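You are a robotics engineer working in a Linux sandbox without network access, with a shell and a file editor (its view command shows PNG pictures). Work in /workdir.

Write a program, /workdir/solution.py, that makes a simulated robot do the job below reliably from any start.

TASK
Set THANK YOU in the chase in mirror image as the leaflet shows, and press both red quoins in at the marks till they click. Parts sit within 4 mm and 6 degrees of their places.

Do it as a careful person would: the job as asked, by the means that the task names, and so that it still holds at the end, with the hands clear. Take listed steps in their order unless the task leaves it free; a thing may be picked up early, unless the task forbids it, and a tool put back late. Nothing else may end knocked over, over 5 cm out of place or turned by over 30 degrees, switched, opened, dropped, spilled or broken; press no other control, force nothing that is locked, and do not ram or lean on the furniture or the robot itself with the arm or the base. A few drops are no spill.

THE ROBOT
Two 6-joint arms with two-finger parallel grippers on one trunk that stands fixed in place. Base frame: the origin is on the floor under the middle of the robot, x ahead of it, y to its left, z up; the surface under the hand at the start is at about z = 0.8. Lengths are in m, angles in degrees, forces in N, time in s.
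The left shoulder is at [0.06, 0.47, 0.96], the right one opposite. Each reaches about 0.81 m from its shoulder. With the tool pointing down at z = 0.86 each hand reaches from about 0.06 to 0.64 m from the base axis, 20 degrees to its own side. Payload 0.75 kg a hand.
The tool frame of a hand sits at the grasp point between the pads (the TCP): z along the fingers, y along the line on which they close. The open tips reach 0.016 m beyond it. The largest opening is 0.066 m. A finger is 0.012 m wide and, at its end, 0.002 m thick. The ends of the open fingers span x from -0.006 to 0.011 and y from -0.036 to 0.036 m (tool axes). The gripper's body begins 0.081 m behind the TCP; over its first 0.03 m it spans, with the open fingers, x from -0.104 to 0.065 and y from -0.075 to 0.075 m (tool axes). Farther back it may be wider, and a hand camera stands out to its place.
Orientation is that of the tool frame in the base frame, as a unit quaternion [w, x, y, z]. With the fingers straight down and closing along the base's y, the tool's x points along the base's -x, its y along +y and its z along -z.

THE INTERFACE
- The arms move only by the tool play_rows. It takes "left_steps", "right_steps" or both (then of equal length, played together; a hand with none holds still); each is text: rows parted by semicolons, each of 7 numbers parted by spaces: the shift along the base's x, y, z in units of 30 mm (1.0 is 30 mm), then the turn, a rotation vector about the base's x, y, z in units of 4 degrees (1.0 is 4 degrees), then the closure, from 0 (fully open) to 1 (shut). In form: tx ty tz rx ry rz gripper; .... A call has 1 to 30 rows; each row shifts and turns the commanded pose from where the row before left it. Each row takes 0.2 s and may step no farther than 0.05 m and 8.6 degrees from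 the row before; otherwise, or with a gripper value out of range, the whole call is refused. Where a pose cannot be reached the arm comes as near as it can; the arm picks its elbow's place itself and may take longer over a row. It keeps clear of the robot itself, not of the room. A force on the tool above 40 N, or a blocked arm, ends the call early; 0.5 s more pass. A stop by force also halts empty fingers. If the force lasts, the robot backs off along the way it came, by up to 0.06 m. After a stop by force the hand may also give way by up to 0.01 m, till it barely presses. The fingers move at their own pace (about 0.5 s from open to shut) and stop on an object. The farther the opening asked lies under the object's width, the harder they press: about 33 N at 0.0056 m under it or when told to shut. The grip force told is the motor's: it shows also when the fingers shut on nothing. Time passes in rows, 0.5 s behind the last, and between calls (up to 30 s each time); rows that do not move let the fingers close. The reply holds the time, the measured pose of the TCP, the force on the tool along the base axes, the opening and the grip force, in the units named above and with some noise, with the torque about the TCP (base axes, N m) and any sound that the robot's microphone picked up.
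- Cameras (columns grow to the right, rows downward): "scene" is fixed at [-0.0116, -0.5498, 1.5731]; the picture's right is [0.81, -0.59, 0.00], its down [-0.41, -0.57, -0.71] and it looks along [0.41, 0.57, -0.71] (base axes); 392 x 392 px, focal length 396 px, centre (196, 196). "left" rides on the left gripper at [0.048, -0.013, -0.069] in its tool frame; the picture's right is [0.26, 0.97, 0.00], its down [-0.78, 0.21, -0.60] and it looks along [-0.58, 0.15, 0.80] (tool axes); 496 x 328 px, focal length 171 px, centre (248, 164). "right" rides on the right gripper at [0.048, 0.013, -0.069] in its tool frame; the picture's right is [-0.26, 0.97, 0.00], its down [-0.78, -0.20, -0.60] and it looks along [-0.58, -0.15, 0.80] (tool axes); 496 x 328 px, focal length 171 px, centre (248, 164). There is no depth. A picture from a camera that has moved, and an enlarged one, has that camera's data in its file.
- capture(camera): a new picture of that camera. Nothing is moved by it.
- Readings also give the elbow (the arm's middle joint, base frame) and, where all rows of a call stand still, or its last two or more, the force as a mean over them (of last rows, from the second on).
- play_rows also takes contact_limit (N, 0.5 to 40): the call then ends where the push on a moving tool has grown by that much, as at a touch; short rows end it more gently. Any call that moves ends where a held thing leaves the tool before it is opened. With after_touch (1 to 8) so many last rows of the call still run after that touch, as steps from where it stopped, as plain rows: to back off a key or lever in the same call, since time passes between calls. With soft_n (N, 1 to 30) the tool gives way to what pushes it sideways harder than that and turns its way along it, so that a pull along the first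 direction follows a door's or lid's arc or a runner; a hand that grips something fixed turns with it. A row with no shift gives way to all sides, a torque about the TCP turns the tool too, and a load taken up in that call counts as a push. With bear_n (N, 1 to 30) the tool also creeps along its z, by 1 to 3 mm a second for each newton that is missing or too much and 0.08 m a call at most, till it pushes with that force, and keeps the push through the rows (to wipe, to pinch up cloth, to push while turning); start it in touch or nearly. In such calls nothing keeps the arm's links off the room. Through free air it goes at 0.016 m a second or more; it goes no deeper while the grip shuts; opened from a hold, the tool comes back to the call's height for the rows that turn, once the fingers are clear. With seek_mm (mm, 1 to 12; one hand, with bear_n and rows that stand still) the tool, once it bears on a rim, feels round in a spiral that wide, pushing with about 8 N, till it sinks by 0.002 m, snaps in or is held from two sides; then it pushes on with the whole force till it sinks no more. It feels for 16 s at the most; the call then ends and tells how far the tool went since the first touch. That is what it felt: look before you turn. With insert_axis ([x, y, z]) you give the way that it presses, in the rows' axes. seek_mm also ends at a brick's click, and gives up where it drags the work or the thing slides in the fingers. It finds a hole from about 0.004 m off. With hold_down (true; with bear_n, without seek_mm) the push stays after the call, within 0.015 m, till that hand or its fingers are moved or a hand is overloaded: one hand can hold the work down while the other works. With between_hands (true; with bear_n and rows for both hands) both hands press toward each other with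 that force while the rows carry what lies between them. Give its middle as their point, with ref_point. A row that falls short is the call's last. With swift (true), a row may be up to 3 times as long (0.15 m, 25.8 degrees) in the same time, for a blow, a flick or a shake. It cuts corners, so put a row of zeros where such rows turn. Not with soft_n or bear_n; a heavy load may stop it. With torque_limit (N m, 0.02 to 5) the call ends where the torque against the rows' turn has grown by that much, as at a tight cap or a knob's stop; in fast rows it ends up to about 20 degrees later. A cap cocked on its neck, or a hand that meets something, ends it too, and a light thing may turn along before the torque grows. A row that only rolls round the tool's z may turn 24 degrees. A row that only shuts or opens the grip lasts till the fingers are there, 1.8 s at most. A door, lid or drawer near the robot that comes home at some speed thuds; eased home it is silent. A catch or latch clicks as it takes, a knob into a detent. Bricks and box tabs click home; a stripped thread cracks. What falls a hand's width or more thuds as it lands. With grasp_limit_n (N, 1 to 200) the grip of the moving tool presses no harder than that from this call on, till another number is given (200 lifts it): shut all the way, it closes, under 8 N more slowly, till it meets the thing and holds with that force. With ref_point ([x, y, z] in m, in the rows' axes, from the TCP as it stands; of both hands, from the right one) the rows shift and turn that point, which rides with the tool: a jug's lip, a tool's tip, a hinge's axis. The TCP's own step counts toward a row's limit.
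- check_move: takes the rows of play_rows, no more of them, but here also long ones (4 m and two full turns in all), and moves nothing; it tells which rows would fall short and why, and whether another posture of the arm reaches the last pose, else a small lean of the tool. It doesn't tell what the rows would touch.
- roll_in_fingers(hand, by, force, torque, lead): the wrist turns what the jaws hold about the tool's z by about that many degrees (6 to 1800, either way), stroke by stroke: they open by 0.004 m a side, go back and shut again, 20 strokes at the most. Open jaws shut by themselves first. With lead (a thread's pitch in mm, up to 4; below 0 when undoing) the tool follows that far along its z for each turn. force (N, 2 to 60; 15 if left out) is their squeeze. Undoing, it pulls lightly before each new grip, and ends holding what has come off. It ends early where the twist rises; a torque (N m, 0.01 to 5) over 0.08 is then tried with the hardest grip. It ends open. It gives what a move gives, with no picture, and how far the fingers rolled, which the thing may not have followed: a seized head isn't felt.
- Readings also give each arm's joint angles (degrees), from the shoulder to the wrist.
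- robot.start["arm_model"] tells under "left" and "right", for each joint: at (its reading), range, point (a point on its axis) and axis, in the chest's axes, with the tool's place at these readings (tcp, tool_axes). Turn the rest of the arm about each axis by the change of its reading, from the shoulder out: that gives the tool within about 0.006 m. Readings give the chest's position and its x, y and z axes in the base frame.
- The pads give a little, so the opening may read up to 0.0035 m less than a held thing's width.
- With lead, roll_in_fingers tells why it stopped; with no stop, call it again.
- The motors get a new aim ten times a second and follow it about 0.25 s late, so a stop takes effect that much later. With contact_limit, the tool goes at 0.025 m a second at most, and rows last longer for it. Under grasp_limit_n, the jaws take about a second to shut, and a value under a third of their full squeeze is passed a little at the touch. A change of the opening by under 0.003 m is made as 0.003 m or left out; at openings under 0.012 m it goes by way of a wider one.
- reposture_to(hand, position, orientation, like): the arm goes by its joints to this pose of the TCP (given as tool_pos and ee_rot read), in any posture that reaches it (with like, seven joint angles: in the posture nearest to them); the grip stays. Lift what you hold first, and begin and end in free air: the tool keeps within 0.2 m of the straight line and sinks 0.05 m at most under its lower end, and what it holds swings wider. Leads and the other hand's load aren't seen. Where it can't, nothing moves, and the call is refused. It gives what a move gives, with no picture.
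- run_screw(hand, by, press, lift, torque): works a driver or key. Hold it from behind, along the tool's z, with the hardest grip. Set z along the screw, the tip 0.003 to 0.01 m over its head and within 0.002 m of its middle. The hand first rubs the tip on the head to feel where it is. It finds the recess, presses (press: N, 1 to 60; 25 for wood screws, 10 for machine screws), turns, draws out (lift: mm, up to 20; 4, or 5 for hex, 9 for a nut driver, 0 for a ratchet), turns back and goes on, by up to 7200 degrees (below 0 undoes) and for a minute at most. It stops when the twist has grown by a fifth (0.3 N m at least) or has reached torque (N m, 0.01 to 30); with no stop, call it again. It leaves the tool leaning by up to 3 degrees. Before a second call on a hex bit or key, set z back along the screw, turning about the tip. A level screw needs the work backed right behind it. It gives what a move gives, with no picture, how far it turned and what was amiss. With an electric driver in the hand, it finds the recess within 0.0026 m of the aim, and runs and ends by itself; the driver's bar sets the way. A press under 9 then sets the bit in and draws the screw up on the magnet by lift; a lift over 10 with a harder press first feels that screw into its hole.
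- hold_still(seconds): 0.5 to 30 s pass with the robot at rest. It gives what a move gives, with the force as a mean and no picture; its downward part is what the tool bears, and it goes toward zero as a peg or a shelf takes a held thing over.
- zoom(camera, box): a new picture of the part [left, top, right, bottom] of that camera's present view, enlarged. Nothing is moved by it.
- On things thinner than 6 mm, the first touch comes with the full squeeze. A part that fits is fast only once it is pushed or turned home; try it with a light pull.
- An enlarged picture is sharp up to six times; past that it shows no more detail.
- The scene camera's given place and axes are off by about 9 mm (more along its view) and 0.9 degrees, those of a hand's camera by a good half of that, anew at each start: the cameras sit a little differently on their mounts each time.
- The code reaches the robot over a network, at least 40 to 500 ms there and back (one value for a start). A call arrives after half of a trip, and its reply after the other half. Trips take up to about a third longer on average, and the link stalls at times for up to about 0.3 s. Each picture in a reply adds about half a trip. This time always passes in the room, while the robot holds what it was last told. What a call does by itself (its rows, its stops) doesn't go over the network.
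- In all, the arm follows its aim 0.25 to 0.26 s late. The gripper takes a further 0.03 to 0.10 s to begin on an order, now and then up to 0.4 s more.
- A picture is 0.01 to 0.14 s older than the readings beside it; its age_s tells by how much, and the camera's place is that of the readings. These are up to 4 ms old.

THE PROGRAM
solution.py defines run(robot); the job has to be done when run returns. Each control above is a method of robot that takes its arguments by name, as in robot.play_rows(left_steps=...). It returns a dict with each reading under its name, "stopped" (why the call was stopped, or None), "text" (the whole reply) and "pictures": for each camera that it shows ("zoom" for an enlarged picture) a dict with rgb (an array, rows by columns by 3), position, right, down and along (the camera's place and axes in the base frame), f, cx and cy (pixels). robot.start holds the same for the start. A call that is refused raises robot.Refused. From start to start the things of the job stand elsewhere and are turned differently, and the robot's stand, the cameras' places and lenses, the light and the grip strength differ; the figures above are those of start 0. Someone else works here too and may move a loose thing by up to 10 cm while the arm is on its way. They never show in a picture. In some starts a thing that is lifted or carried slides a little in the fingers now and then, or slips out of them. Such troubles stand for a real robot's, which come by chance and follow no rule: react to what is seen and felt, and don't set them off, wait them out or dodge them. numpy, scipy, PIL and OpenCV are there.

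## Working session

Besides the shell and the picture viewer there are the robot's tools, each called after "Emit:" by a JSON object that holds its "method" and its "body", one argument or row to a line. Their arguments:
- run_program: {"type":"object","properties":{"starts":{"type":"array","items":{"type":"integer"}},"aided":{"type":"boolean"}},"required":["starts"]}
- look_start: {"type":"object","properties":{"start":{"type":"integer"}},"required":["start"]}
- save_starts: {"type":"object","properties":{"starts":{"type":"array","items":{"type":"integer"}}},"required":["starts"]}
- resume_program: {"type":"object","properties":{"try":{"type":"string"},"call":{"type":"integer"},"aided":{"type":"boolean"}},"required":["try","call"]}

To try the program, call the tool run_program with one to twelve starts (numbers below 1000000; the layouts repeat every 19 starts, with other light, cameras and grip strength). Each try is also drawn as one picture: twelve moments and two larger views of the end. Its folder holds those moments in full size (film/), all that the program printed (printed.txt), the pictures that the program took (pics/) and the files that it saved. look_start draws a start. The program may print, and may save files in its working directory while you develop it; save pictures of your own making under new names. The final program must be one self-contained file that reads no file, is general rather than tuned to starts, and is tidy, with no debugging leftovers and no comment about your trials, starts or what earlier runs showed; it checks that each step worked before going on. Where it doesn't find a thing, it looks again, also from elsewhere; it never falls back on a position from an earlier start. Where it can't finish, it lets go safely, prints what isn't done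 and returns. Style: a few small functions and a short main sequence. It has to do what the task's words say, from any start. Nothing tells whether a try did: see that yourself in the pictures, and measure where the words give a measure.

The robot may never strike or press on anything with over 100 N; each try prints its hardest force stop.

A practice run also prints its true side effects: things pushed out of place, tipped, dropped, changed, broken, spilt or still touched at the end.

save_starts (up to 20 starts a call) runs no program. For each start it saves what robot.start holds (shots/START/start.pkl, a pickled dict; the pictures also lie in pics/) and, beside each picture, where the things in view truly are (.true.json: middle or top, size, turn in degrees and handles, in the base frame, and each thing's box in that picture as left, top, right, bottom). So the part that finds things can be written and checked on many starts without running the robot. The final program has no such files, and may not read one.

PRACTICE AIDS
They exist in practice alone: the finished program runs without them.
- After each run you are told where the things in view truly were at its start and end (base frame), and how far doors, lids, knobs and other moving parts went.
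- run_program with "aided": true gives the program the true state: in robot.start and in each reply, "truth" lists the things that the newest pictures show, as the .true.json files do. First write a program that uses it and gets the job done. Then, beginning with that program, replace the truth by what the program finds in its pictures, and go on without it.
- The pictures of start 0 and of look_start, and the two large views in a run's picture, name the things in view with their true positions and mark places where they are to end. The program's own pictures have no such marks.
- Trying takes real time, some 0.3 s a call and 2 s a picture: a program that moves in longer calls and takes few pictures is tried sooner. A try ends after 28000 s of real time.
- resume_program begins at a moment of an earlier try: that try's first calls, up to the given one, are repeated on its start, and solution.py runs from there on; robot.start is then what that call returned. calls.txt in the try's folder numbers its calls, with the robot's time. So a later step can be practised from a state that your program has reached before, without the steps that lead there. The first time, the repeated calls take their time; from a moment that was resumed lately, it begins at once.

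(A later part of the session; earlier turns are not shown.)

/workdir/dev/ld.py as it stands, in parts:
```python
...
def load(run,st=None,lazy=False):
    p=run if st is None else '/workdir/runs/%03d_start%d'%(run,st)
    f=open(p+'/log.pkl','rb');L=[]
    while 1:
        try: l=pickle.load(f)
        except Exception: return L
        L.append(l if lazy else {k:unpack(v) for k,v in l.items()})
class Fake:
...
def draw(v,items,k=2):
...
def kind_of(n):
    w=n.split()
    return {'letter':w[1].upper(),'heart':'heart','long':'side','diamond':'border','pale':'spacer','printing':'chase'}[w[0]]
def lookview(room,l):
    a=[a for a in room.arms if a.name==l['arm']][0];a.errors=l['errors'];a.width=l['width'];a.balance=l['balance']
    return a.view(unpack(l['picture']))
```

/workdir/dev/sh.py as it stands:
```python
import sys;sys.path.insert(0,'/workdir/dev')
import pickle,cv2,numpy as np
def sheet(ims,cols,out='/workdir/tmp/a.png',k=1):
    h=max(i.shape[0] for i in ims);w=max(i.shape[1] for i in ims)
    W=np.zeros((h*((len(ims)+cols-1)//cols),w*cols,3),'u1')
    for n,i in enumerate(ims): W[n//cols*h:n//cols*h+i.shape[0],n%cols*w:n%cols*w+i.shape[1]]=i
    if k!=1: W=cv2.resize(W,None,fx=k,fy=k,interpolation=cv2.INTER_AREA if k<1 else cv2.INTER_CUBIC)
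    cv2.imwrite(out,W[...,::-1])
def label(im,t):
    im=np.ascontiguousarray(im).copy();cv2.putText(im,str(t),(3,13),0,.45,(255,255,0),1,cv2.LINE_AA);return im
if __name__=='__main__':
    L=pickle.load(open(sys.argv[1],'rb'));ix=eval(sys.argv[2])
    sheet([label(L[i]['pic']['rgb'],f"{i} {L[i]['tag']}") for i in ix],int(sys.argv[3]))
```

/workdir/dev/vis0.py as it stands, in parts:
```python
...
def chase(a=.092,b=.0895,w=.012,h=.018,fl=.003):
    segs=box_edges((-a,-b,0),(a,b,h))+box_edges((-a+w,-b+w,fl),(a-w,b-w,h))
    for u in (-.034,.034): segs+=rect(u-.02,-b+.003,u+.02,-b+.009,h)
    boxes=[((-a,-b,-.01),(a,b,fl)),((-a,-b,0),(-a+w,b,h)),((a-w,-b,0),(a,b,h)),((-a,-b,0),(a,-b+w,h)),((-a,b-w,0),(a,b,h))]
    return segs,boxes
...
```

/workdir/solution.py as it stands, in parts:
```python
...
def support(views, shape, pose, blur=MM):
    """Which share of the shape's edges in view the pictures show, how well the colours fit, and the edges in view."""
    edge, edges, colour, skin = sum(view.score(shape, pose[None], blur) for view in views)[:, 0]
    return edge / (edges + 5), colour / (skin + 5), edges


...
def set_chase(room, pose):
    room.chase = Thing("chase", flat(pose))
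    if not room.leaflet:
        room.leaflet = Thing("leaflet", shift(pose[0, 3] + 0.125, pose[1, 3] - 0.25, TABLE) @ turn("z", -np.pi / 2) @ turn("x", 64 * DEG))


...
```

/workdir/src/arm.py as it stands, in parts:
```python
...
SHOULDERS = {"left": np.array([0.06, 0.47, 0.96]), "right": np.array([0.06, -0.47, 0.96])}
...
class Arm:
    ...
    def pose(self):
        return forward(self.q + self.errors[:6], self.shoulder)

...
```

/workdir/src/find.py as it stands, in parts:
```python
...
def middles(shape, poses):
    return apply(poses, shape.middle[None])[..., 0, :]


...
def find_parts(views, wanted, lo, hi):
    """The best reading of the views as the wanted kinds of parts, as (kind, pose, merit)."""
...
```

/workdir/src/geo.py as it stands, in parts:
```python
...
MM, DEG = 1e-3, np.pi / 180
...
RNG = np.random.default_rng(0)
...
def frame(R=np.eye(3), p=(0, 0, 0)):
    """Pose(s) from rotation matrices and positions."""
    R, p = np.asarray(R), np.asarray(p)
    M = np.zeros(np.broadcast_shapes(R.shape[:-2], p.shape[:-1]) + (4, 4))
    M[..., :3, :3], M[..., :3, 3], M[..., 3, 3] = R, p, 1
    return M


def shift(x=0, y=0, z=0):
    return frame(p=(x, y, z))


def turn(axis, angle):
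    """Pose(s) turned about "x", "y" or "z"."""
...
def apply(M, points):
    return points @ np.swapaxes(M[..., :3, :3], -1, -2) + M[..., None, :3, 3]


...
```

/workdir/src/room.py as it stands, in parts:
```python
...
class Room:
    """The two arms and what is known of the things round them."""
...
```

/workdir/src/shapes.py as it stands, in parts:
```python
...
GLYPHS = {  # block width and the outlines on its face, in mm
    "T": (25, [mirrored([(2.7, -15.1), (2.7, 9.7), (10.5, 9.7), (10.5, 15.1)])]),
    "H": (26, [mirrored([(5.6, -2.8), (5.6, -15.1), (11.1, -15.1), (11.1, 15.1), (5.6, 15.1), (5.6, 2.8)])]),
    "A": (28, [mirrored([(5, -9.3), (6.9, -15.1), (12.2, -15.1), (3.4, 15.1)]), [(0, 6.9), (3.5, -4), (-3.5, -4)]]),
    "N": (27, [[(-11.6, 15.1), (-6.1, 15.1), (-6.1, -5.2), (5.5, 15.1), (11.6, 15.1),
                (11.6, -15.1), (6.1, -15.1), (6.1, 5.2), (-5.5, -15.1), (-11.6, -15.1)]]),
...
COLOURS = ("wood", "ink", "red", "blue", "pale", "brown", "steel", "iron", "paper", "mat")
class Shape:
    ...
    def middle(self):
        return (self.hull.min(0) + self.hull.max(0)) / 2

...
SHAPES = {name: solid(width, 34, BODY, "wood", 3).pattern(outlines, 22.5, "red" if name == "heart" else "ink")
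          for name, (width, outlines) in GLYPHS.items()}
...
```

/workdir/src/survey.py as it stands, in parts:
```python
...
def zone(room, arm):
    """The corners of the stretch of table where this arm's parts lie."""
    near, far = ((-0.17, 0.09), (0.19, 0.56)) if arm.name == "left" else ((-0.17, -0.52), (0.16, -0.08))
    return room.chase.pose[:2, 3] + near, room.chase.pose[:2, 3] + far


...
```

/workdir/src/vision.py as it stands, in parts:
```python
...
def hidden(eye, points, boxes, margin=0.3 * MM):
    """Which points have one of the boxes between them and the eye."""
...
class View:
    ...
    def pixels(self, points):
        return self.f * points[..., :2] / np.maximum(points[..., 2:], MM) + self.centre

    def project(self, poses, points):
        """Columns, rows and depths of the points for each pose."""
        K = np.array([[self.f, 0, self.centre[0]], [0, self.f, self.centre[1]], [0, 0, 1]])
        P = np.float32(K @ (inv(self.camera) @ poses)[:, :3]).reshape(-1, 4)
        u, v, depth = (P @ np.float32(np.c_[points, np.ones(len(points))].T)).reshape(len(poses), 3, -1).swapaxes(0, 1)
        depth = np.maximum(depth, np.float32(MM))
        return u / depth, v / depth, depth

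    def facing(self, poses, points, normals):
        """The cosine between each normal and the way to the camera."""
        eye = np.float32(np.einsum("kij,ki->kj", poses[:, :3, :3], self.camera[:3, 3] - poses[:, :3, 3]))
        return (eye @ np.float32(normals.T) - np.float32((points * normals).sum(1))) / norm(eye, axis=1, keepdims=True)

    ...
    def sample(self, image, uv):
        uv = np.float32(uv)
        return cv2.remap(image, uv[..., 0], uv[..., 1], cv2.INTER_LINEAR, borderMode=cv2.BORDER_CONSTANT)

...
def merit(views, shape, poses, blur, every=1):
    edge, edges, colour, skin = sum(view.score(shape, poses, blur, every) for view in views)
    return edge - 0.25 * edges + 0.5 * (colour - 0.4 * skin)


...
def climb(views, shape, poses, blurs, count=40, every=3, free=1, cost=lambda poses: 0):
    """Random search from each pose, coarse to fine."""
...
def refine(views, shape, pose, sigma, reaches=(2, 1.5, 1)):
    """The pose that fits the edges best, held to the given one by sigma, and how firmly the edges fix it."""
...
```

```bash
cd /workdir && cat >> dev/ld.py <<'EOF'
DS={l:((14,38+l) if l<12 else (15,38+l)) for l in range(19)};DS[10]=(15,67)
WANT={'left':list('THANKYOU')+['heart']*2+['quoin']*2,'right':['side']*2+['border']*2+['spacer']*3+['blue']}
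def dataset(lay,h):
    L=load(*DS[lay],lazy=True);room=Room(Fake(L[0]));set_chase(room,[l for l in L if l['tag']=='cal'][0]['chase'])
    vs=[lookview(room,l) for l in L if l['tag']=='look' and l['arm']==h];tr={}
    for T in [L[0]['start']['truth']]+[l['truth'] for l in L if l['tag']=='truth']:
        for t in T:
            n=t['name'];k='blue' if 'blue' in n else 'quoin' if 'quoin' in n else kind_of(n)
            tr[k,round(t['centre'][0],2),round(t['centre'][1],2)]=dict(t,kind=k)
    tr=list(tr.values());tr=[t for i,t in enumerate(tr) if not any(u['kind']==t['kind'] and norm(np.subtract(u['centre'],t['centre']))<.005 for u in tr[:i])]
    return room,[a for a in room.arms if a.name==h][0],vs,[t for t in tr if t['kind'] in WANT[h]]
def pmap(f,items):
    import multiprocessing as mp
    with mp.get_context('fork').Pool(2) as p: return p.map(f,items,1)
EOF
cat > dev/t_find.py <<'EOF'
from ld import *
def one(a):
    lay,h=a;room,arm,vs,tr=dataset(lay,h);t0=time.time();cv2.setNumThreads(1)
    F=find_parts(vs,WANT[h],*zone(room,arm));out=[];used=[];bad=0
    for k,M,m in F:
        e,c,n=support(vs,SHAPES[k],M);p=middles(SHAPES[k],M);tilt=np.degrees(np.arccos(M[2,2]))
        tt=[t for t in tr if t['kind']==k and norm(p[:2]-t['centre'][:2])<.014];used+=tt
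        flag='' if tt else '?' if sum(t['kind']==k for t in tr)==WANT[h].count(k) else '~'
        if tt:
            dy=(np.degrees(np.arctan2(M[1,0],M[0,0]))-tt[0]['yaw'])
            per=180 if k in('H','N','O') or k not in GLYPHS else 360
            if abs(tilt-tt[0]['tilt'])>7: flag+='/t%d'%tt[0]['tilt']
            elif tilt<40 and abs((dy+per/2)%per-per/2)>6: flag+='/y%d'%((dy+180)%360-180)
        if flag or e<.5 or len(sys.argv)>3: out.append(f"{k}{flag}:{tilt:.0f}({e*100:.0f},{c*100:.0f},{n:.0f})")
    miss=[(t['kind'],t['tilt']) for t in tr if not any(t is u for u in used)]
    print(lay,h[0],'%.0fs'%(time.time()-t0),*out,*(['MISS',miss] if miss else []),flush=True)
    pickle.dump(F,open(f'tmp/F{lay}{h[0]}.pkl','wb'))
pmap(one,[(l,h) for l in eval(sys.argv[1]) for h in SHOULDERS if h[0] in sys.argv[2]])
EOF
cat > dev/v_find.py <<'EOF'
from ld import *
ims=[]
for spec in sys.argv[1:]:
    a,b=spec.split(':');lay,h=int(a[:-1]),{'l':'left','r':'right'}[a[-1]];room,arm,vs,tr=dataset(lay,h);F=pickle.load(open(f'tmp/F{a}.pkl','rb'))
    for i in b:
        v=vs[int(i)];im=draw(v,[(SHAPES[k],M) for k,M,m in F],1)
        for k,M,m in F:
            u,w,_=v.project(M[None],SHAPES[k].middle[None])
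            if abs(u[0,0])+abs(w[0,0])<2000: cv2.putText(im,k,(int(u[0,0])+12,int(w[0,0])-12),0,.4,(255,255,0),1)
        ims.append(label(im,a+':'+i))
sheet(ims,4 if len(ims)>6 else 3)
EOF
time python3 dev/t_find.py "range(19)" lr
```

```text
0 r 4s blue~:0(74,88,385) spacer~:1(67,61,421) border/t0:102(48,58,423) side/t0:11(44,66,226)
0 l 6s quoin~:92(45,37,668) T:1(46,60,394) heart:16(43,78,337) N:26(48,64,268) quoin~:6(33,20,331) K?:87(19,50,147) A?:163(14,46,162) MISS [('A', 14), ('K', 17)]
1 l 5s U:3(49,49,465) T:3(45,54,411) O:15(42,55,446) N:4(42,33,516) heart:19(50,75,208) K:5(45,53,297) H:1(35,46,568) quoin~:99(44,42,290) quoin~:3(43,23,333) Y?:108(46,52,53) A/t22:94(36,3,127) MISS [('Y', 30)]
1 r 3s blue~:0(71,84,362) side/t0:109(49,67,517) border/t0:177(54,19,315) spacer?:29(43,89,258) spacer?:94(53,-7,328) border/t0:90(31,49,450) MISS [('spacer', 0), ('spacer', 0)]
2 r 3s blue~:73(56,51,489) border/t0:97(41,35,555) spacer/t0:179(54,-19,292) spacer~:23(37,57,299) border?:78(32,15,450) MISS [('border', 0)]
2 l 6s quoin~:92(45,25,591) Y:18(45,62,374) quoin~:91(44,38,409) N?:90(33,43,127) A?:165(18,51,160) MISS [('A', 20), ('N', 0)]
3 r 3s blue~:2(62,70,404) spacer~:7(36,79,295) border/t0:94(41,25,339) border?:95(37,17,488) MISS [('border', 0)]
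3 l 5s K:1(49,46,653) N:1(46,46,539) quoin~:91(41,28,877) T:5(45,77,338) H:14(42,63,435) quoin~:71(46,36,375) heart?:168(33,42,315) Y?:87(20,47,151) A?:106(5,66,67) MISS [('A', 16), ('heart', 0), ('Y', 16)]
4 r 3s blue~:1(68,86,366) spacer~:1(62,48,405) border:93(38,66,426) spacer~:27(38,66,284) border/t0:110(40,46,328)
4 l 6s H?:89(49,79,274) K:1(50,69,257) quoin~:91(45,37,238) U?:84(37,19,433) quoin~:86(37,34,407) N?:95(42,20,192) heart?:109(24,45,230) A?:98(22,41,85) Y?:71(15,8,40) MISS [('H', 0), ('A', 0), ('N', 0), ('Y', 19), ('U', 90), ('heart', 21)]
5 r 3s border?:91(49,17,553) blue~:1(52,67,339) spacer/t0:178(56,-2,379) spacer~:5(33,70,240) spacer~:174(31,27,254) MISS [('border', 90), ('border', 0)]
5 l 6s A:5(50,51,595) quoin~:91(45,28,738) K:2(47,44,464) U/t90:174(40,80,294) quoin~:90(42,34,311) heart/t90:174(33,75,208) heart?:96(26,42,114) MISS [('heart', 13)]
6 r 3s blue~:2(69,70,287) side/t0:73(64,62,321) spacer~:1(58,43,319) border/t0:180(61,14,322) border?:64(40,60,445) spacer~:91(42,78,235) MISS [('border', 0), ('spacer', 0)]
6 l 5s K:1(49,45,574) T/t0:179(56,42,343) N:2(48,43,423) U:15(49,64,319) quoin~:92(44,29,477) quoin~:113(35,1,594) heart?:105(18,61,124) H?:85(21,41,93) MISS [('H', 0), ('A', 29), ('heart', 15)]
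7 r 3s blue~:3(76,86,333) spacer~:3(69,48,431) side/t0:118(61,61,349) border/t0:123(53,43,412) border/t0:83(44,26,517) spacer/t0:104(57,32,269) spacer~:68(37,77,261)
7 l 6s A:2(44,60,607) K:1(48,43,600) quoin~:89(42,40,536) H:1(46,41,424) quoin~:95(39,37,455) heart/t19:11(38,82,205) heart?:107(39,73,165) N/t0:94(38,19,409) Y?:69(43,31,25) MISS [('Y', 19), ('heart', 0)]
8 r 4s blue~:1(69,93,379) spacer~:0(55,50,487) spacer~:1(63,56,374) border?:93(39,71,375) border/t0:98(38,39,469) MISS [('border', 12)]
8 l 6s A:1(45,43,713) K:3(47,43,610) T:4(44,65,536) O:20(46,61,499) N:2(46,37,563) quoin~:94(46,24,650) heart:3(48,51,415) H?:90(43,83,322) heart?:88(47,92,169) U?:174(37,33,316) quoin~:4(34,18,500) MISS [('H', 0), ('U', 90), ('heart', 90)]
9 r 3s blue~:3(66,73,331) side:1(49,77,327) border/t0:116(52,43,390) spacer~:175(45,32,198) spacer~:97(35,14,223) MISS [('border', 0), ('spacer', 90)]
9 l 5s N:27(49,57,424) A:1(47,51,342) H?:177(48,59,280) quoin~:94(42,19,572) quoin~:94(40,27,437) Y?:88(28,19,100) MISS [('H', 19), ('Y', 0)]
10 r 3s blue~:4(66,66,312) side/t0:8(66,43,355) side/t0:114(59,52,335) border/t0:74(56,36,347) spacer~:9(54,42,313) border?:91(46,37,319) spacer~:17(40,87,198) MISS [('border', 0), ('spacer', 0)]
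10 l 5s H:1(49,29,536) quoin~:92(41,28,777) quoin~:91(46,29,425) K?:93(38,26,251) N?:93(34,16,202) T/t21:168(27,45,245) MISS [('N', 0), ('K', 25)]
11 r 3s blue~:1(62,73,335) spacer~:95(60,40,286) spacer~:118(50,16,372) border/t0:113(39,41,480) MISS [('border', 0)]
11 l 6s A:19(50,80,327) quoin~:93(48,25,608) K:8(45,66,388) quoin~:92(46,25,379)
12 r 4s blue~:1(70,84,399) spacer~:1(65,56,395) spacer~:19(42,74,319) border/t0:97(46,39,322) border/t0:87(40,2,577) MISS [('spacer', 0)]
12 l 7s quoin~:94(52,35,495) quoin~:94(46,33,441) Y?:150(17,40,105) MISS [('Y', 17)]
13 r 4s blue~:3(69,85,400) spacer~:179(63,-7,405) border?:86(47,31,363) border/t0:101(42,21,492) spacer~:153(53,27,235) MISS [('side', 90), ('border', 0), ('spacer', 0), ('spacer', 0)]
13 l 6s A:15(44,66,556) H:21(47,59,488) quoin~:91(49,37,541) Y:19(48,64,339) quoin~:2(43,23,730) K:4(49,45,342) N/t18:11(43,36,457) heart?:75(11,26,39) MISS [('heart', 15)]
14 r 4s blue~:6(68,85,328) spacer~:1(62,61,387) side/t0:9(59,82,304) border/t0:178(49,14,376) spacer~:7(43,73,258) spacer~:22(31,73,191) MISS [('border', 90), ('spacer', 0)]
14 l 6s K:2(48,59,648) A:23(43,65,532) quoin~:89(45,23,602) H:2(48,34,426) quoin~:111(43,11,412) Y:92(50,42,160) heart/t0:93(43,18,199)
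15 r 4s blue~:2(68,70,500) border/t0:177(56,71,433) spacer~:3(59,54,313) border/t0:176(46,42,466) spacer~:0(43,39,271) spacer~:6(37,36,208) MISS [('spacer', 0)]
15 l 6s heart:89(48,88,311) H:1(48,37,446) quoin~:78(46,32,449) quoin~:1(42,25,573) T?:179(53,27,190) A?:82(18,29,118) MISS [('T', 0), ('A', 0), ('Y', 0)]
16 r 4s border/t0:179(63,46,429) blue~:0(67,71,295) side/t0:114(59,53,401) border/t0:78(58,11,350) spacer~:178(55,-14,297) spacer/t0:15(47,31,253) spacer~:76(27,33,231)
16 l 6s A:1(46,70,415) Y:1(47,58,411) H:1(47,39,412) quoin~:92(44,37,478) N?:178(50,52,272) T?:174(42,51,263) quoin~:91(36,31,511) K?:158(43,40,249) MISS [('T', 0), ('N', 19), ('K', 0)]
17 r 4s blue~:1(69,76,406) spacer~:5(67,32,396) spacer~:2(64,46,275) border:83(44,70,340) border/t0:91(43,48,373)
17 l 6s quoin~:86(46,46,432) heart?:179(49,51,262) quoin~:94(43,34,372) N?:77(23,29,70) A?:106(15,54,62) MISS [('A', 0), ('N', 0), ('heart', 0)]
18 r 4s spacer~:1(67,59,338) blue~:0(64,55,369) spacer~:0(58,45,424) border:2(44,52,533) border/t0:111(50,13,420) spacer~:8(39,77,194) MISS [('spacer', 0)]
18 l 6s heart:3(49,56,480) K/t21:163(47,50,442) Y/t0:176(45,57,312) A/t15:167(41,64,329) quoin~:88(40,22,676) quoin~:75(38,25,549)
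real	1m33.317s
user	2m56.220s
sys	0m4.944s
```

```bash
cd /workdir && cat > dev/t_lab.py <<'EOF'
from ld import *
def one(a):
    lay,h=a;room,arm,vs,tr=dataset(lay,h);cv2.setNumThreads(1)
    ch=[t for t in load(*DS[lay],lazy=True)[0]['start']['truth'] if 'chase' in t['name']][0];off=room.chase.pose[:2,3]-ch['centre'][:2]
    items=[]
    for t in tr:
        if t['kind']=='quoin': continue
        sh=SHAPES[t['kind']];n=3000
        az=RNG.uniform(0,2*np.pi,n);tilt=t['tilt']*DEG
        # R = Rz(az) Ry(tilt) Rz(b) with the x axis heading = yaw
        R=turn('y',np.full(n,tilt))@turn('z',az)
        if t['tilt']>80: R=turn('y',np.full(n,tilt))@turn('z',RNG.integers(4,size=n)*np.pi/2 if t['kind'] in GLYPHS else (RNG.integers(2,size=n)-.5)*np.pi)
        yaw=np.where(abs(R[:,2,0])>.9,RNG.uniform(0,7,n),t['yaw']*DEG-np.arctan2(R[:,1,0],R[:,0,0]))
        P=frame(p=np.r_[t['centre'][:2]+off,t['centre'][2]]+RNG.normal(size=(n,3))*(.003,.003,.0015))@turn('z',yaw+RNG.normal(size=n)*.01)@R@shift(*-sh.middle-(0,0,.001*(t['kind'] in GLYPHS or t['kind']=='border')))
        m=merit(vs,sh,P,1.4*MM,2);P,m=climb(vs,sh,P[np.argsort(-m)[:6]],(1,1,.7,.7),every=1)
        M=refine(vs,sh,P[m.argmax()],2*MM*sh.lever)[0];items.append((t['kind'],M,t['tilt'],support(vs,sh,M),middles(sh,M)-np.r_[t['centre'][:2]+off,t['centre'][2]]))
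    pickle.dump(items,open(f'tmp/T{lay}{h[0]}.pkl','wb'));return items
if __name__=='__main__':
  R=pmap(one,[(l,h) for l in range(19) for h in SHOULDERS]);A=[i for r in R for i in r]
  for k in sorted({a[0] for a in A}):
    B=[a for a in A if a[0]==k];print(k,len(B),'edge',np.percentile([b[3][0] for b in B],[0,10,50,90]),'col',np.percentile([b[3][1] for b in B],[0,10,50,90]),'tilt err',np.percentile([abs(np.arccos(b[1][2,2])/DEG-b[2]) for b in B],[50,90,100]))
  for l in range(19): print(l,*[np.r_[np.mean([i[4] for i in r],0),np.std([i[4] for i in r],0)]/MM for r in R[2*l:2*l+2]])
EOF
time python3 dev/t_lab.py
```

```text
A 19 edge [ 0.41  0.44  0.47  0.53] col [ 0.45  0.52  0.63  0.72] tilt err [ 1.40  2.33  2.69]
H 19 edge [ 0.41  0.42  0.49  0.54] col [ 0.29  0.37  0.48  0.62] tilt err [ 1.22  2.17  4.20]
K 19 edge [ 0.41  0.45  0.49  0.51] col [ 0.42  0.44  0.53  0.72] tilt err [ 1.31  2.01  2.62]
N 19 edge [ 0.43  0.46  0.50  0.55] col [ 0.30  0.32  0.41  0.59] tilt err [ 0.88  2.22  3.73]
O 19 edge [ 0.44  0.50  0.57  0.61] col [ 0.36  0.41  0.52  0.63] tilt err [ 1.27  1.95  2.36]
T 19 edge [ 0.45  0.46  0.53  0.58] col [ 0.40  0.45  0.57  0.71] tilt err [ 1.35  2.22  2.69]
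U 19 edge [ 0.46  0.50  0.55  0.58] col [ 0.29  0.40  0.45  0.78] tilt err [ 1.59  2.05  2.26]
Y 19 edge [ 0.40  0.46  0.51  0.58] col [ 0.42  0.49  0.59  0.74] tilt err [ 1.13  1.97  2.32]
border 38 edge [ 0.40  0.44  0.49  0.56] col [ 0.33  0.35  0.47  0.67] tilt err [ 0.99  2.71  7.14]
heart 38 edge [ 0.41  0.48  0.53  0.60] col [ 0.52  0.57  0.69  0.82] tilt err [ 1.01  2.07  3.78]
side 38 edge [ 0.52  0.61  0.65  0.70] col [ 0.43  0.61  0.82  0.91] tilt err [ 1.13  2.21  3.51]
spacer 24 edge [ 0.46  0.56  0.61  0.67] col [-0.50 -0.29  0.42  0.65] tilt err [ 1.19  4.86  8.57]
0 [-0.99  0.46 -0.88  0.42  0.43  0.43] [-1.43 -0.28  0.72  0.73  0.26  0.64]
1 [-2.63  0.28 -2.05  1.13  1.14  1.34] [ 2.24 -0.57 -0.96  0.74  0.24  0.78]
2 [-0.45  0.62 -1.24  0.38  0.51  0.35] [-2.00 -0.40 -1.83  0.78  0.55  1.15]
3 [-0.33  0.07 -2.26  0.69  0.50  0.26] [-0.54 -0.64 -0.62  0.16  0.43  0.97]
4 [ 2.87  0.05 -1.99  1.13  0.79  0.65] [-2.85 -0.58 -1.33  1.57  1.09  0.69]
5 [ 2.35  0.53 -0.02  0.89  0.74  1.07] [-4.76  0.03 -2.46  1.83  0.70  0.84]
6 [ 0.68  0.50 -2.18  0.34  0.42  0.38] [ 0.82 -0.55 -1.09  0.30  0.17  0.51]
7 [-3.05  1.24 -2.45  1.39  0.92  0.55] [ 1.92 -0.15 -0.38  0.49  0.57  1.06]
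8 [ 4.20  0.48 -1.82  0.94  0.99  0.99] [-4.84 -0.56 -1.65  1.81  0.71  1.16]
9 [-3.46 -0.12 -0.95  1.22  1.10  0.46] [ 2.74 -1.81 -3.02  1.22  0.92  0.81]
10 [-1.78  0.25 -0.85  0.62  0.45  0.79] [-0.78  0.68 -0.32  0.71  0.31  1.19]
11 [ 0.29  0.69 -1.64  0.35  0.58  0.69] [ 0.02 -0.66 -0.62  0.17  0.38  0.98]
12 [ 3.29 -0.03 -2.13  0.92  0.86  0.70] [-0.71 -0.81  1.00  0.59  0.40  1.26]
13 [-1.02  1.05 -1.89  0.60  0.62  0.68] [ 0.87 -0.67 -0.80  0.49  0.57  0.90]
14 [ 2.96  1.80 -2.90  0.67  0.70  0.89] [-2.47 -1.05 -1.50  0.97  0.30  1.27]
15 [-0.43  0.55 -1.82  0.50  0.27  0.97] [-0.09 -0.26 -1.23  0.42  0.37  1.08]
16 [-4.34  0.98 -2.02  1.69  0.89  0.59] [ 2.03 -0.24 -0.11  5.20  0.41  0.96]
17 [ 0.26  0.56 -0.04  0.33  0.24  0.39] [-1.81 -0.92 -1.71  1.76  0.39  1.08]
18 [-5.13  0.51 -1.14  1.93  1.34  0.37] [ 3.28  0.38 -1.36  1.07  0.29  0.79]
real	0m32.416s
user	1m0.105s
sys	0m2.422s
```

```bash
cd /workdir && cat > dev/t_col3.py <<'EOF'
from ld import *
def one(a):
    lay,h=a;room,arm,vs,tr=dataset(lay,h);T=pickle.load(open(f'tmp/T{lay}{h[0]}.pkl','rb'));D=[]
    F=[(k,M) for k,M,m in pickle.load(open(f'tmp/F{lay}{h[0]}.pkl','rb')) if k=='blue' and support(vs,SHAPES[k],M)[0]>.6 or k=='quoin' and support(vs,SHAPES[k],M)[0]>.44]
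    items=[(k,M) for k,M,*_ in T]+F;lo,hi=zone(room,arm)
    for v in vs:
        occ=np.zeros(v.free.shape,'u1')
        for k,M in items:
            if apply(inv(v.camera)@M,SHAPES[k].hull)[:,2].min()>.02: cv2.fillConvexPoly(occ,cv2.convexHull(np.int32(v.pixels(apply(inv(v.camera)@M,SHAPES[k].hull)).clip(-3000,3000))),1)
        for k,M in items:
            sh=SHAPES[k];S,N=sh.skin.swapaxes(0,1);ok=(v.facing(M[None],S,N)[0]>.3)&~hidden((inv(M)@v.camera)[:3,3],S,sh.boxes)
            for k2,M2 in items:
                if M2 is not M: ok&=~hidden((inv(M2)@v.camera)[:3,3],apply(inv(M2)@M,S),SHAPES[k2].boxes)
            uv=v.pixels(apply(inv(v.camera)@M,S))[None];ok&=v.sample(v.free,uv)[0]>.99
            for c,x,up in zip(sh.colour[ok],v.sample(v.log,uv)[0][ok],N[ok,2]): D.append((COLOURS[c]+('_top' if up>.5 and COLOURS[c]=='wood' else ''),x))
        G=np.c_[RNG.uniform(lo+.03,hi-.03,(500,2)),np.full(500,.804)];uv=v.pixels(apply(inv(v.camera),G))[None]
        ok=(v.sample(v.free,uv)[0]>.99)&(v.sample(np.float32(cv2.dilate(occ,np.ones((3,3)))),uv)[0]==0)
        D+=[('bg',x) for x in v.sample(v.log,uv)[0][ok]]
    return [(n,np.array([x for c,x in D if c==n])) for n in {c for c,x in D}]
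R=pmap(one,[(l,h) for l in range(19) for h in SHOULDERS]);C={}
for r in R:
    for n,x in r: C.setdefault(n,[]).append(x)
pickle.dump(C,open('tmp/col.pkl','wb'))
ims=[];names=sorted(C)
for ax in (0,1):
  for n in names:
    X=np.concatenate(C[n]);rg,gb,l=X[:,0]-X[:,1],X[:,1]-X[:,2],X[:,1]
    H=np.histogram2d(-gb,rg,90,[[-1.1,.7],[-.6,1.2]])[0] if ax==0 else np.histogram2d(-l,rg+gb,90,[[-6,-2.4],[-1.1,1.6]])[0]
    im=cv2.resize(cv2.applyColorMap(np.uint8(255*(H/H.max())**.4),cv2.COLORMAP_INFERNO)[...,::-1],None,fx=2,fy=2,interpolation=0).copy()
    if ax==0: im[110,::3]=im[::3,60]=255;im[60,::9]=im[::9,110]=255
    else: im[::3,73]=255;im[50,::9]=im[100,::9]=im[150,::9]=im[::9,140]=255
    ims.append(label(im,n))
sheet(ims,len(names));print({n:sum(map(len,C[n])) for n in names})
EOF
python3 dev/t_col3.py
```

```text
{'bg': 58355, 'blue': 4671, 'brown': 11123, 'ink': 13430, 'pale': 5819, 'red': 4432, 'steel': 2664, 'wood': 18537, 'wood_top': 39061}
```

View /workdir/tmp/a.png

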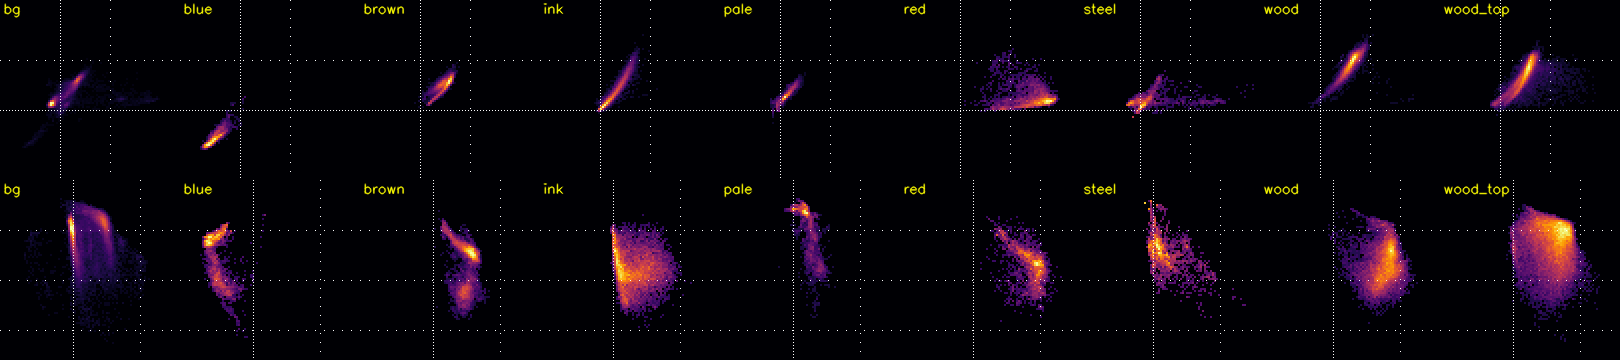

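```bash
cd /workdir && cat > dev/t_col4.py <<'EOF'
from ld import *
from scipy.ndimage import gaussian_filter
C={n:np.concatenate(v) for n,v in pickle.load(open('tmp/col.pkl','rb')).items()}
def co(X): rg,gb,l=X[:,0]-X[:,1],X[:,1]-X[:,2],X[:,1];return dict(s=rg+gb,h=rg-gb,l=l,rg=rg,gb=gb)
def table(n,a,ea,b,eb,cond=lambda c:c['l']>0):
    H=[]
    for m in (n,'bg'):
        c=co(C[m]);k=cond(c);H.append(gaussian_filter(np.histogram2d(c[a][k],c[b][k],[ea,eb])[0],.4)/len(k))
    print(n,a,'down /',b,'across');print('      '+' '.join('%5.2f'%x for x in (eb[1:]+eb[:-1])/2))
    for i in range(len(ea)-1)[::-1]: print('%5.2f '%((ea[i]+ea[i+1])/2)+' '.join('%5.1f'%np.log((p+2e-4)/(q+2e-4)) if p+q>1e-3 else '    .' for p,q in zip(H[0][i],H[1][i])))
L=np.arange(3.2,5.8,.3);S=np.arange(-.2,1.3,.1)
for n in('wood','ink','brown','pale'): table(n,'l',L,'s',S)
for n in('wood','brown','pale','ink'): table(n,'h',np.arange(-.45,.2,.07),'s',S)
EOF
python3 dev/t_col4.py
```

```text
wood l down / s across
      -0.15 -0.05  0.05  0.15  0.25  0.35  0.45  0.55  0.65  0.75  0.85  0.95  1.05  1.15
 5.45     .  -4.1  -3.4  -3.9  -3.4  -2.9  -4.1  -1.5     .     .     .     .     .     .
 5.15  -3.8  -6.5  -4.5  -3.3  -3.7  -4.5  -4.7  -1.7   1.7   3.7   3.8   2.2     .     .
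 4.85  -3.3  -5.3  -4.1  -2.5  -1.9  -1.8  -2.5  -1.9   1.1   2.5   5.1   4.4     .     .
 4.55     .  -4.5  -4.0  -1.7  -1.2  -0.7  -0.3  -0.2   2.2   3.7   5.3   4.0   2.3     .
 4.25     .  -2.7  -4.0  -1.7  -0.1   0.3   1.2   1.4   3.0   4.6   5.2   4.3   3.0   2.3
 3.95     .     .  -3.0  -2.1  -0.2   1.1   2.1   3.0   3.9   4.7   4.5   3.7   3.0   2.2
 3.65     .     .  -1.8  -1.9     .   1.0   2.2   3.0   3.7   3.6   3.1   2.6   1.9     .
 3.35     .     .     .     .     .     .     .   1.2   1.8     .     .     .     .     .
ink l down / s across
      -0.15 -0.05  0.05  0.15  0.25  0.35  0.45  0.55  0.65  0.75  0.85  0.95  1.05  1.15
 5.45     .  -3.9  -3.4  -3.9  -4.2  -4.5  -4.0  -2.1     .     .     .     .     .     .
 5.15  -3.5  -4.5  -2.3  -1.7  -2.5  -3.9  -4.7  -3.4  -0.7     .     .     .     .     .
 4.85  -2.5  -2.7  -0.7   0.0   0.0  -0.3  -1.5  -1.4   0.5   0.0     .     .     .     .
 4.55     .  -1.6   0.5   1.1   1.0   1.5   1.0   0.3   1.5   1.6   1.6     .     .     .
 4.25     .   0.1   1.1   2.2   2.5   2.1   2.5   1.8   2.4   3.1   2.7   1.2     .     .
 3.95     .   0.2   1.5   2.7   3.2   3.1   3.1   2.9   2.6   3.0   2.5   0.6     .     .
 3.65     .     .   1.3   3.1   3.5   3.4   2.9   2.5   2.3   2.1     .     .     .     .
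 3.35     .     .     .   1.7   1.9   2.2   1.9   1.4   1.7     .     .     .     .     .
brown l down / s across
      -0.15 -0.05  0.05  0.15  0.25  0.35  0.45  0.55  0.65  0.75  0.85  0.95  1.05  1.15
 5.45     .  -4.2  -3.2  -2.5  -3.7  -4.5  -4.3  -2.2     .     .     .     .     .     .
 5.15  -3.8  -6.9  -3.2   0.8  -0.8  -2.9  -4.1  -3.7  -1.8     .     .     .     .     .
 4.85  -3.4  -6.4  -4.6   0.2   1.6   1.6   0.0  -0.2   0.8  -1.4     .     .     .     .
 4.55     .  -4.7  -4.9  -2.3  -0.5   1.6   2.6   2.8   3.7   1.3     .     .     .     .
 4.25     .  -2.7  -4.6  -2.8  -0.7  -0.2   1.4   1.9   2.6   1.1     .     .     .     .
 3.95     .     .  -3.2  -1.4   1.2   2.2   3.3   3.5   2.6   1.1     .     .     .     .
 3.65     .     .  -1.8  -1.5   1.6   3.9   5.0   4.4   2.9   2.3     .     .     .     .
 3.35     .     .     .     .   0.6   2.9   3.9   2.9     .     .     .     .     .     .
pale l down / s across
      -0.15 -0.05  0.05  0.15  0.25  0.35  0.45  0.55  0.65  0.75  0.85  0.95  1.05  1.15
 5.45   1.2   1.1   2.7   3.1   1.7  -0.9  -3.6  -2.0     .     .     .     .     .     .
 5.15  -3.2  -4.6  -1.3   1.6   1.8  -0.8  -4.4  -3.2  -1.7     .     .     .     .     .
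 4.85  -3.4  -5.8  -2.7  -0.2   1.7   1.5  -2.0  -3.9  -2.6  -2.2     .     .     .     .
 4.55     .  -4.7  -4.0   0.0   1.9   1.8   0.0  -2.5  -2.5  -1.9     .     .     .     .
 4.25     .  -2.7  -3.8  -0.7   1.8   2.2   2.4  -0.5  -2.0     .     .     .     .     .
 3.95     .     .  -2.7  -1.3   0.9   1.5   1.6  -0.1  -1.1     .     .     .     .     .
 3.65     .     .  -1.8  -1.3   0.4   1.6     .     .     .     .     .     .     .     .
 3.35     .     .     .     .     .   1.8     .     .     .     .     .     .     .     .
wood h down / s across
      -0.15 -0.05  0.05  0.15  0.25  0.35  0.45  0.55  0.65  0.75  0.85  0.95  1.05  1.15
 0.15     .     .     .     .     .     .     .     .     .     .     .     .     .     .
 0.08     .  -1.8  -1.9  -2.1     .     .     .     .     .     .     .     .     .     .
 0.01     .  -2.6  -3.7  -3.8  -1.7  -0.8  -0.1   1.0   1.7   1.8     .     .     .     .
-0.06  -1.9  -4.4  -3.1  -2.4  -1.7  -1.4  -0.7   1.0   3.0   4.3   4.2   3.3     .     .
-0.13  -4.1  -6.1  -4.3  -2.0  -1.7  -1.7  -2.1  -0.4   2.9   5.7   6.3   5.6   4.2   1.9
-0.20  -2.1  -5.0  -4.5  -2.7  -2.5  -2.5  -1.8   0.1   3.4   5.4   6.6   6.0   4.5   2.8
-0.28     .     .     .     .     .     .     .     .   2.0   2.8   4.1   3.6   2.4     .
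-0.34     .     .     .     .     .     .     .     .     .     .     .     .     .     .
-0.42     .     .     .     .     .     .     .     .     .     .     .     .     .     .
brown h down / s across
      -0.15 -0.05  0.05  0.15  0.25  0.35  0.45  0.55  0.65  0.75  0.85  0.95  1.05  1.15
 0.15     .     .     .     .     .   1.0   1.6     .     .     .     .     .     .     .
 0.08     .  -1.8  -1.5   0.6   2.3   4.1   4.6   4.0   3.0     .     .     .     .     .
 0.01     .  -2.6  -1.8   0.8   2.2   3.1   4.3   5.6   5.8   3.4     .     .     .     .
-0.06  -1.9  -4.5  -3.4  -1.4  -0.8   0.1   1.0   2.0   3.0   2.7     .     .     .     .
-0.13  -4.2  -7.3  -5.8  -3.2  -1.9  -2.1  -2.9  -2.5  -0.9   0.7     .     .     .     .
-0.20  -2.1  -5.1  -4.7  -3.0  -2.7  -2.6  -2.9  -2.4     .     .     .     .     .     .
-0.28     .     .     .     .     .     .     .     .     .     .     .     .     .     .
-0.34     .     .     .     .     .     .     .     .     .     .     .     .     .     .
-0.42     .     .     .     .     .     .     .     .     .     .     .     .     .     .
pale h down / s across
      -0.15 -0.05  0.05  0.15  0.25  0.35  0.45  0.55  0.65  0.75  0.85  0.95  1.05  1.15
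 0.15     .     .     .     .     .     .     .     .     .     .     .     .     .     .
 0.08     .  -0.7  -1.2  -2.0     .     .     .     .     .     .     .     .     .     .
 0.01   1.3   1.4   0.0   0.1   1.0   0.8   0.2     .     .     .     .     .     .     .
-0.06   0.4   0.3   1.7   2.9   2.3   1.0  -0.2  -1.4  -1.8     .     .     .     .     .
-0.13  -3.5  -3.9  -1.4   0.6   1.0   0.3  -1.7  -2.7  -2.5     .     .     .     .     .
-0.20  -2.1  -4.3  -2.2  -1.2  -0.9  -0.8  -1.7  -2.1     .     .     .     .     .     .
-0.28     .     .     .     .     .     .     .     .     .     .     .     .     .     .
-0.34     .     .     .     .     .     .     .     .     .     .     .     .     .     .
-0.42     .     .     .     .     .     .     .     .     .     .     .     .     .     .
ink h down / s across
      -0.15 -0.05  0.05  0.15  0.25  0.35  0.45  0.55  0.65  0.75  0.85  0.95  1.05  1.15
 0.15     .     .     .     .     .     .     .     .     .     .     .     .     .     .
 0.08     .  -0.2   1.8   1.8   2.1   2.5   2.1   1.2     .     .     .     .     .     .
 0.01     .   1.8   3.1   2.6   3.2   3.4   3.0   2.5   2.4     .     .     .     .     .
-0.06  -1.8  -2.8  -0.1   0.6   0.2   0.2   0.6   1.7   2.9   3.5   1.9     .     .     .
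-0.13  -4.2  -7.2  -5.0  -2.6  -2.3  -2.6  -2.9  -1.6   1.5   3.8   3.5     .     .     .
-0.20  -2.1  -5.1  -4.7  -3.1  -2.9  -3.0  -2.5  -1.2   1.4   2.8   3.5   2.6     .     .
-0.28     .     .     .     .     .     .     .     .     .     .     .     .     .     .
-0.34     .     .     .     .     .     .     .     .     .     .     .     .     .     .
-0.42     .     .     .     .     .     .     .     .     .     .     .     .     .     .
```

```bash
cd /workdir && cat > dev/t_col5.py <<'EOF'
from ld import *
from scipy.optimize import minimize
from scipy.special import expit
C={n:np.concatenate(v) for n,v in pickle.load(open('tmp/col.pkl','rb')).items()}
def co(X,n=12000):
    X=X[RNG.integers(len(X),size=n)]+RNG.normal(size=(n,3))*.007+RNG.normal(size=(n,1))*.08
    rg,gb,l=X[:,0]-X[:,1],X[:,1]-X[:,2],X[:,1];return np.c_[rg,gb,l-4.5,np.ones(n)]
U=np.c_[RNG.uniform(-.5,1.2,12000),RNG.uniform(-.6,1,12000),RNG.uniform(-1.6,1.1,12000),np.ones(12000)]
bg=co(C['bg'],30000);D={n:co(C[n]) for n in C}
ink=D['ink'];D['ink']=ink[ink[:,0]+ink[:,1]<.45];wt=D['wood_top'];wt=wt[(wt[:,0]+wt[:,1]>.3)&(wt[:,0]<wt[:,1])];D['wood']=np.r_[D['wood'],wt[:6000]]
D['red']=D['red'][D['red'][:,0]>D['red'][:,1]+.08];D['blue']=D['blue'][D['blue'][:,0]<-.15]
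INIT=dict(wood=[(10,10,-4,-5),(-20,20,0,0),(30,-10,0,0)],ink=[(30,-20,0,2),(-10,-10,0,5),(0,0,-5,1)],brown=[(30,-30,0,2),(-30,30,0,5),(20,0,0,-2),(0,0,-4,3)],pale=[(50,0,0,0),(-20,-20,0,8),(-30,30,0,0),(30,-30,0,4)],
 red=[(20,-20,0,-3),(20,0,0,-4)],blue=[(-20,0,0,-3),(0,-20,0,-2)])
for n,w0 in INIT.items():
    P=D[n];oth=np.concatenate([D[m][:4000] for m in ('wood','ink','brown','pale','red') if m!=n and not(n=='ink' and m in('brown','pale'))and not(n=='brown' and m=='ink')])
    X=np.r_[P,bg,oth,U];y=np.r_[np.ones(len(P)),np.zeros(len(X)-len(P))];w=np.concatenate([np.full(len(a),k/len(a)) for a,k in((P,1),(bg,.7),(oth,.5),(U,.15))])
    def f(x):
        W=x.reshape(-1,4);s=expit(X@W.T);p=s.prod(1);q=.01+.98*p
        g=-(y/q-(1-y)/(1-q))*w*.98*p
        return -(w*np.log(np.where(y,q,1-q))).sum()+3e-6*(x@x),((g[:,None]*(1-s)).T@X).ravel()+6e-6*x
    W=minimize(f,np.ravel(w0).astype(float),jac=True,method='L-BFGS-B').x.reshape(-1,4).round(1)
    print(f'    "{n}":',[tuple(int(round(a)) if i<2 else float(a) for i,a in enumerate(r)) for r in W],'#',' '.join('%s %.2f'%(m,expit(A@W.T).prod(1).mean()) for m,A in [('bg',bg)]+[(m,D[m]) for m in INIT]))
EOF
python3 dev/t_col5.py
```

```text
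    "wood": [(38, -3, -1.8, -5.5), (-42, 48, 1.9, -2.7), (-4, -28, 0.3, 21.7)] # bg 0.10 wood 0.87 ink 0.06 brown 0.26 pale 0.06 red 0.00 blue 0.00
    "ink": [(58, -56, -4.0, 4.3), (-26, -40, -0.5, 16.6), (-27, 44, -0.1, 3.1)] # bg 0.07 wood 0.05 ink 0.94 brown 0.46 pale 0.18 red 0.00 blue 0.13
    "brown": [(64, -62, -3.9, 3.8), (-45, 21, 1.1, 12.2), (16, 42, 3.8, -4.4), (2, 2, -0.5, 8.5)] # bg 0.03 wood 0.16 ink 0.41 brown 0.93 pale 0.10 red 0.01 blue 0.00
    "pale": [(68, 10, 7.0, -2.1), (-40, -37, -6.1, 17.2), (-46, 50, 3.6, -2.1), (25, -31, -0.2, 6.9)] # bg 0.14 wood 0.06 ink 0.14 brown 0.10 pale 0.87 red 0.00 blue 0.00
    "red": [(23, -26, 0.9, -3.5), (-1, 44, 2.1, 3.4)] # bg 0.01 wood 0.00 ink 0.02 brown 0.02 pale 0.01 red 0.97 blue 0.00
    "blue": [(-26, 32, 2.2, 8.3), (-1, -40, -1.5, -4.3)] # bg 0.00 wood 0.00 ink 0.00 brown 0.00 pale 0.00 red 0.00 blue 0.99
```

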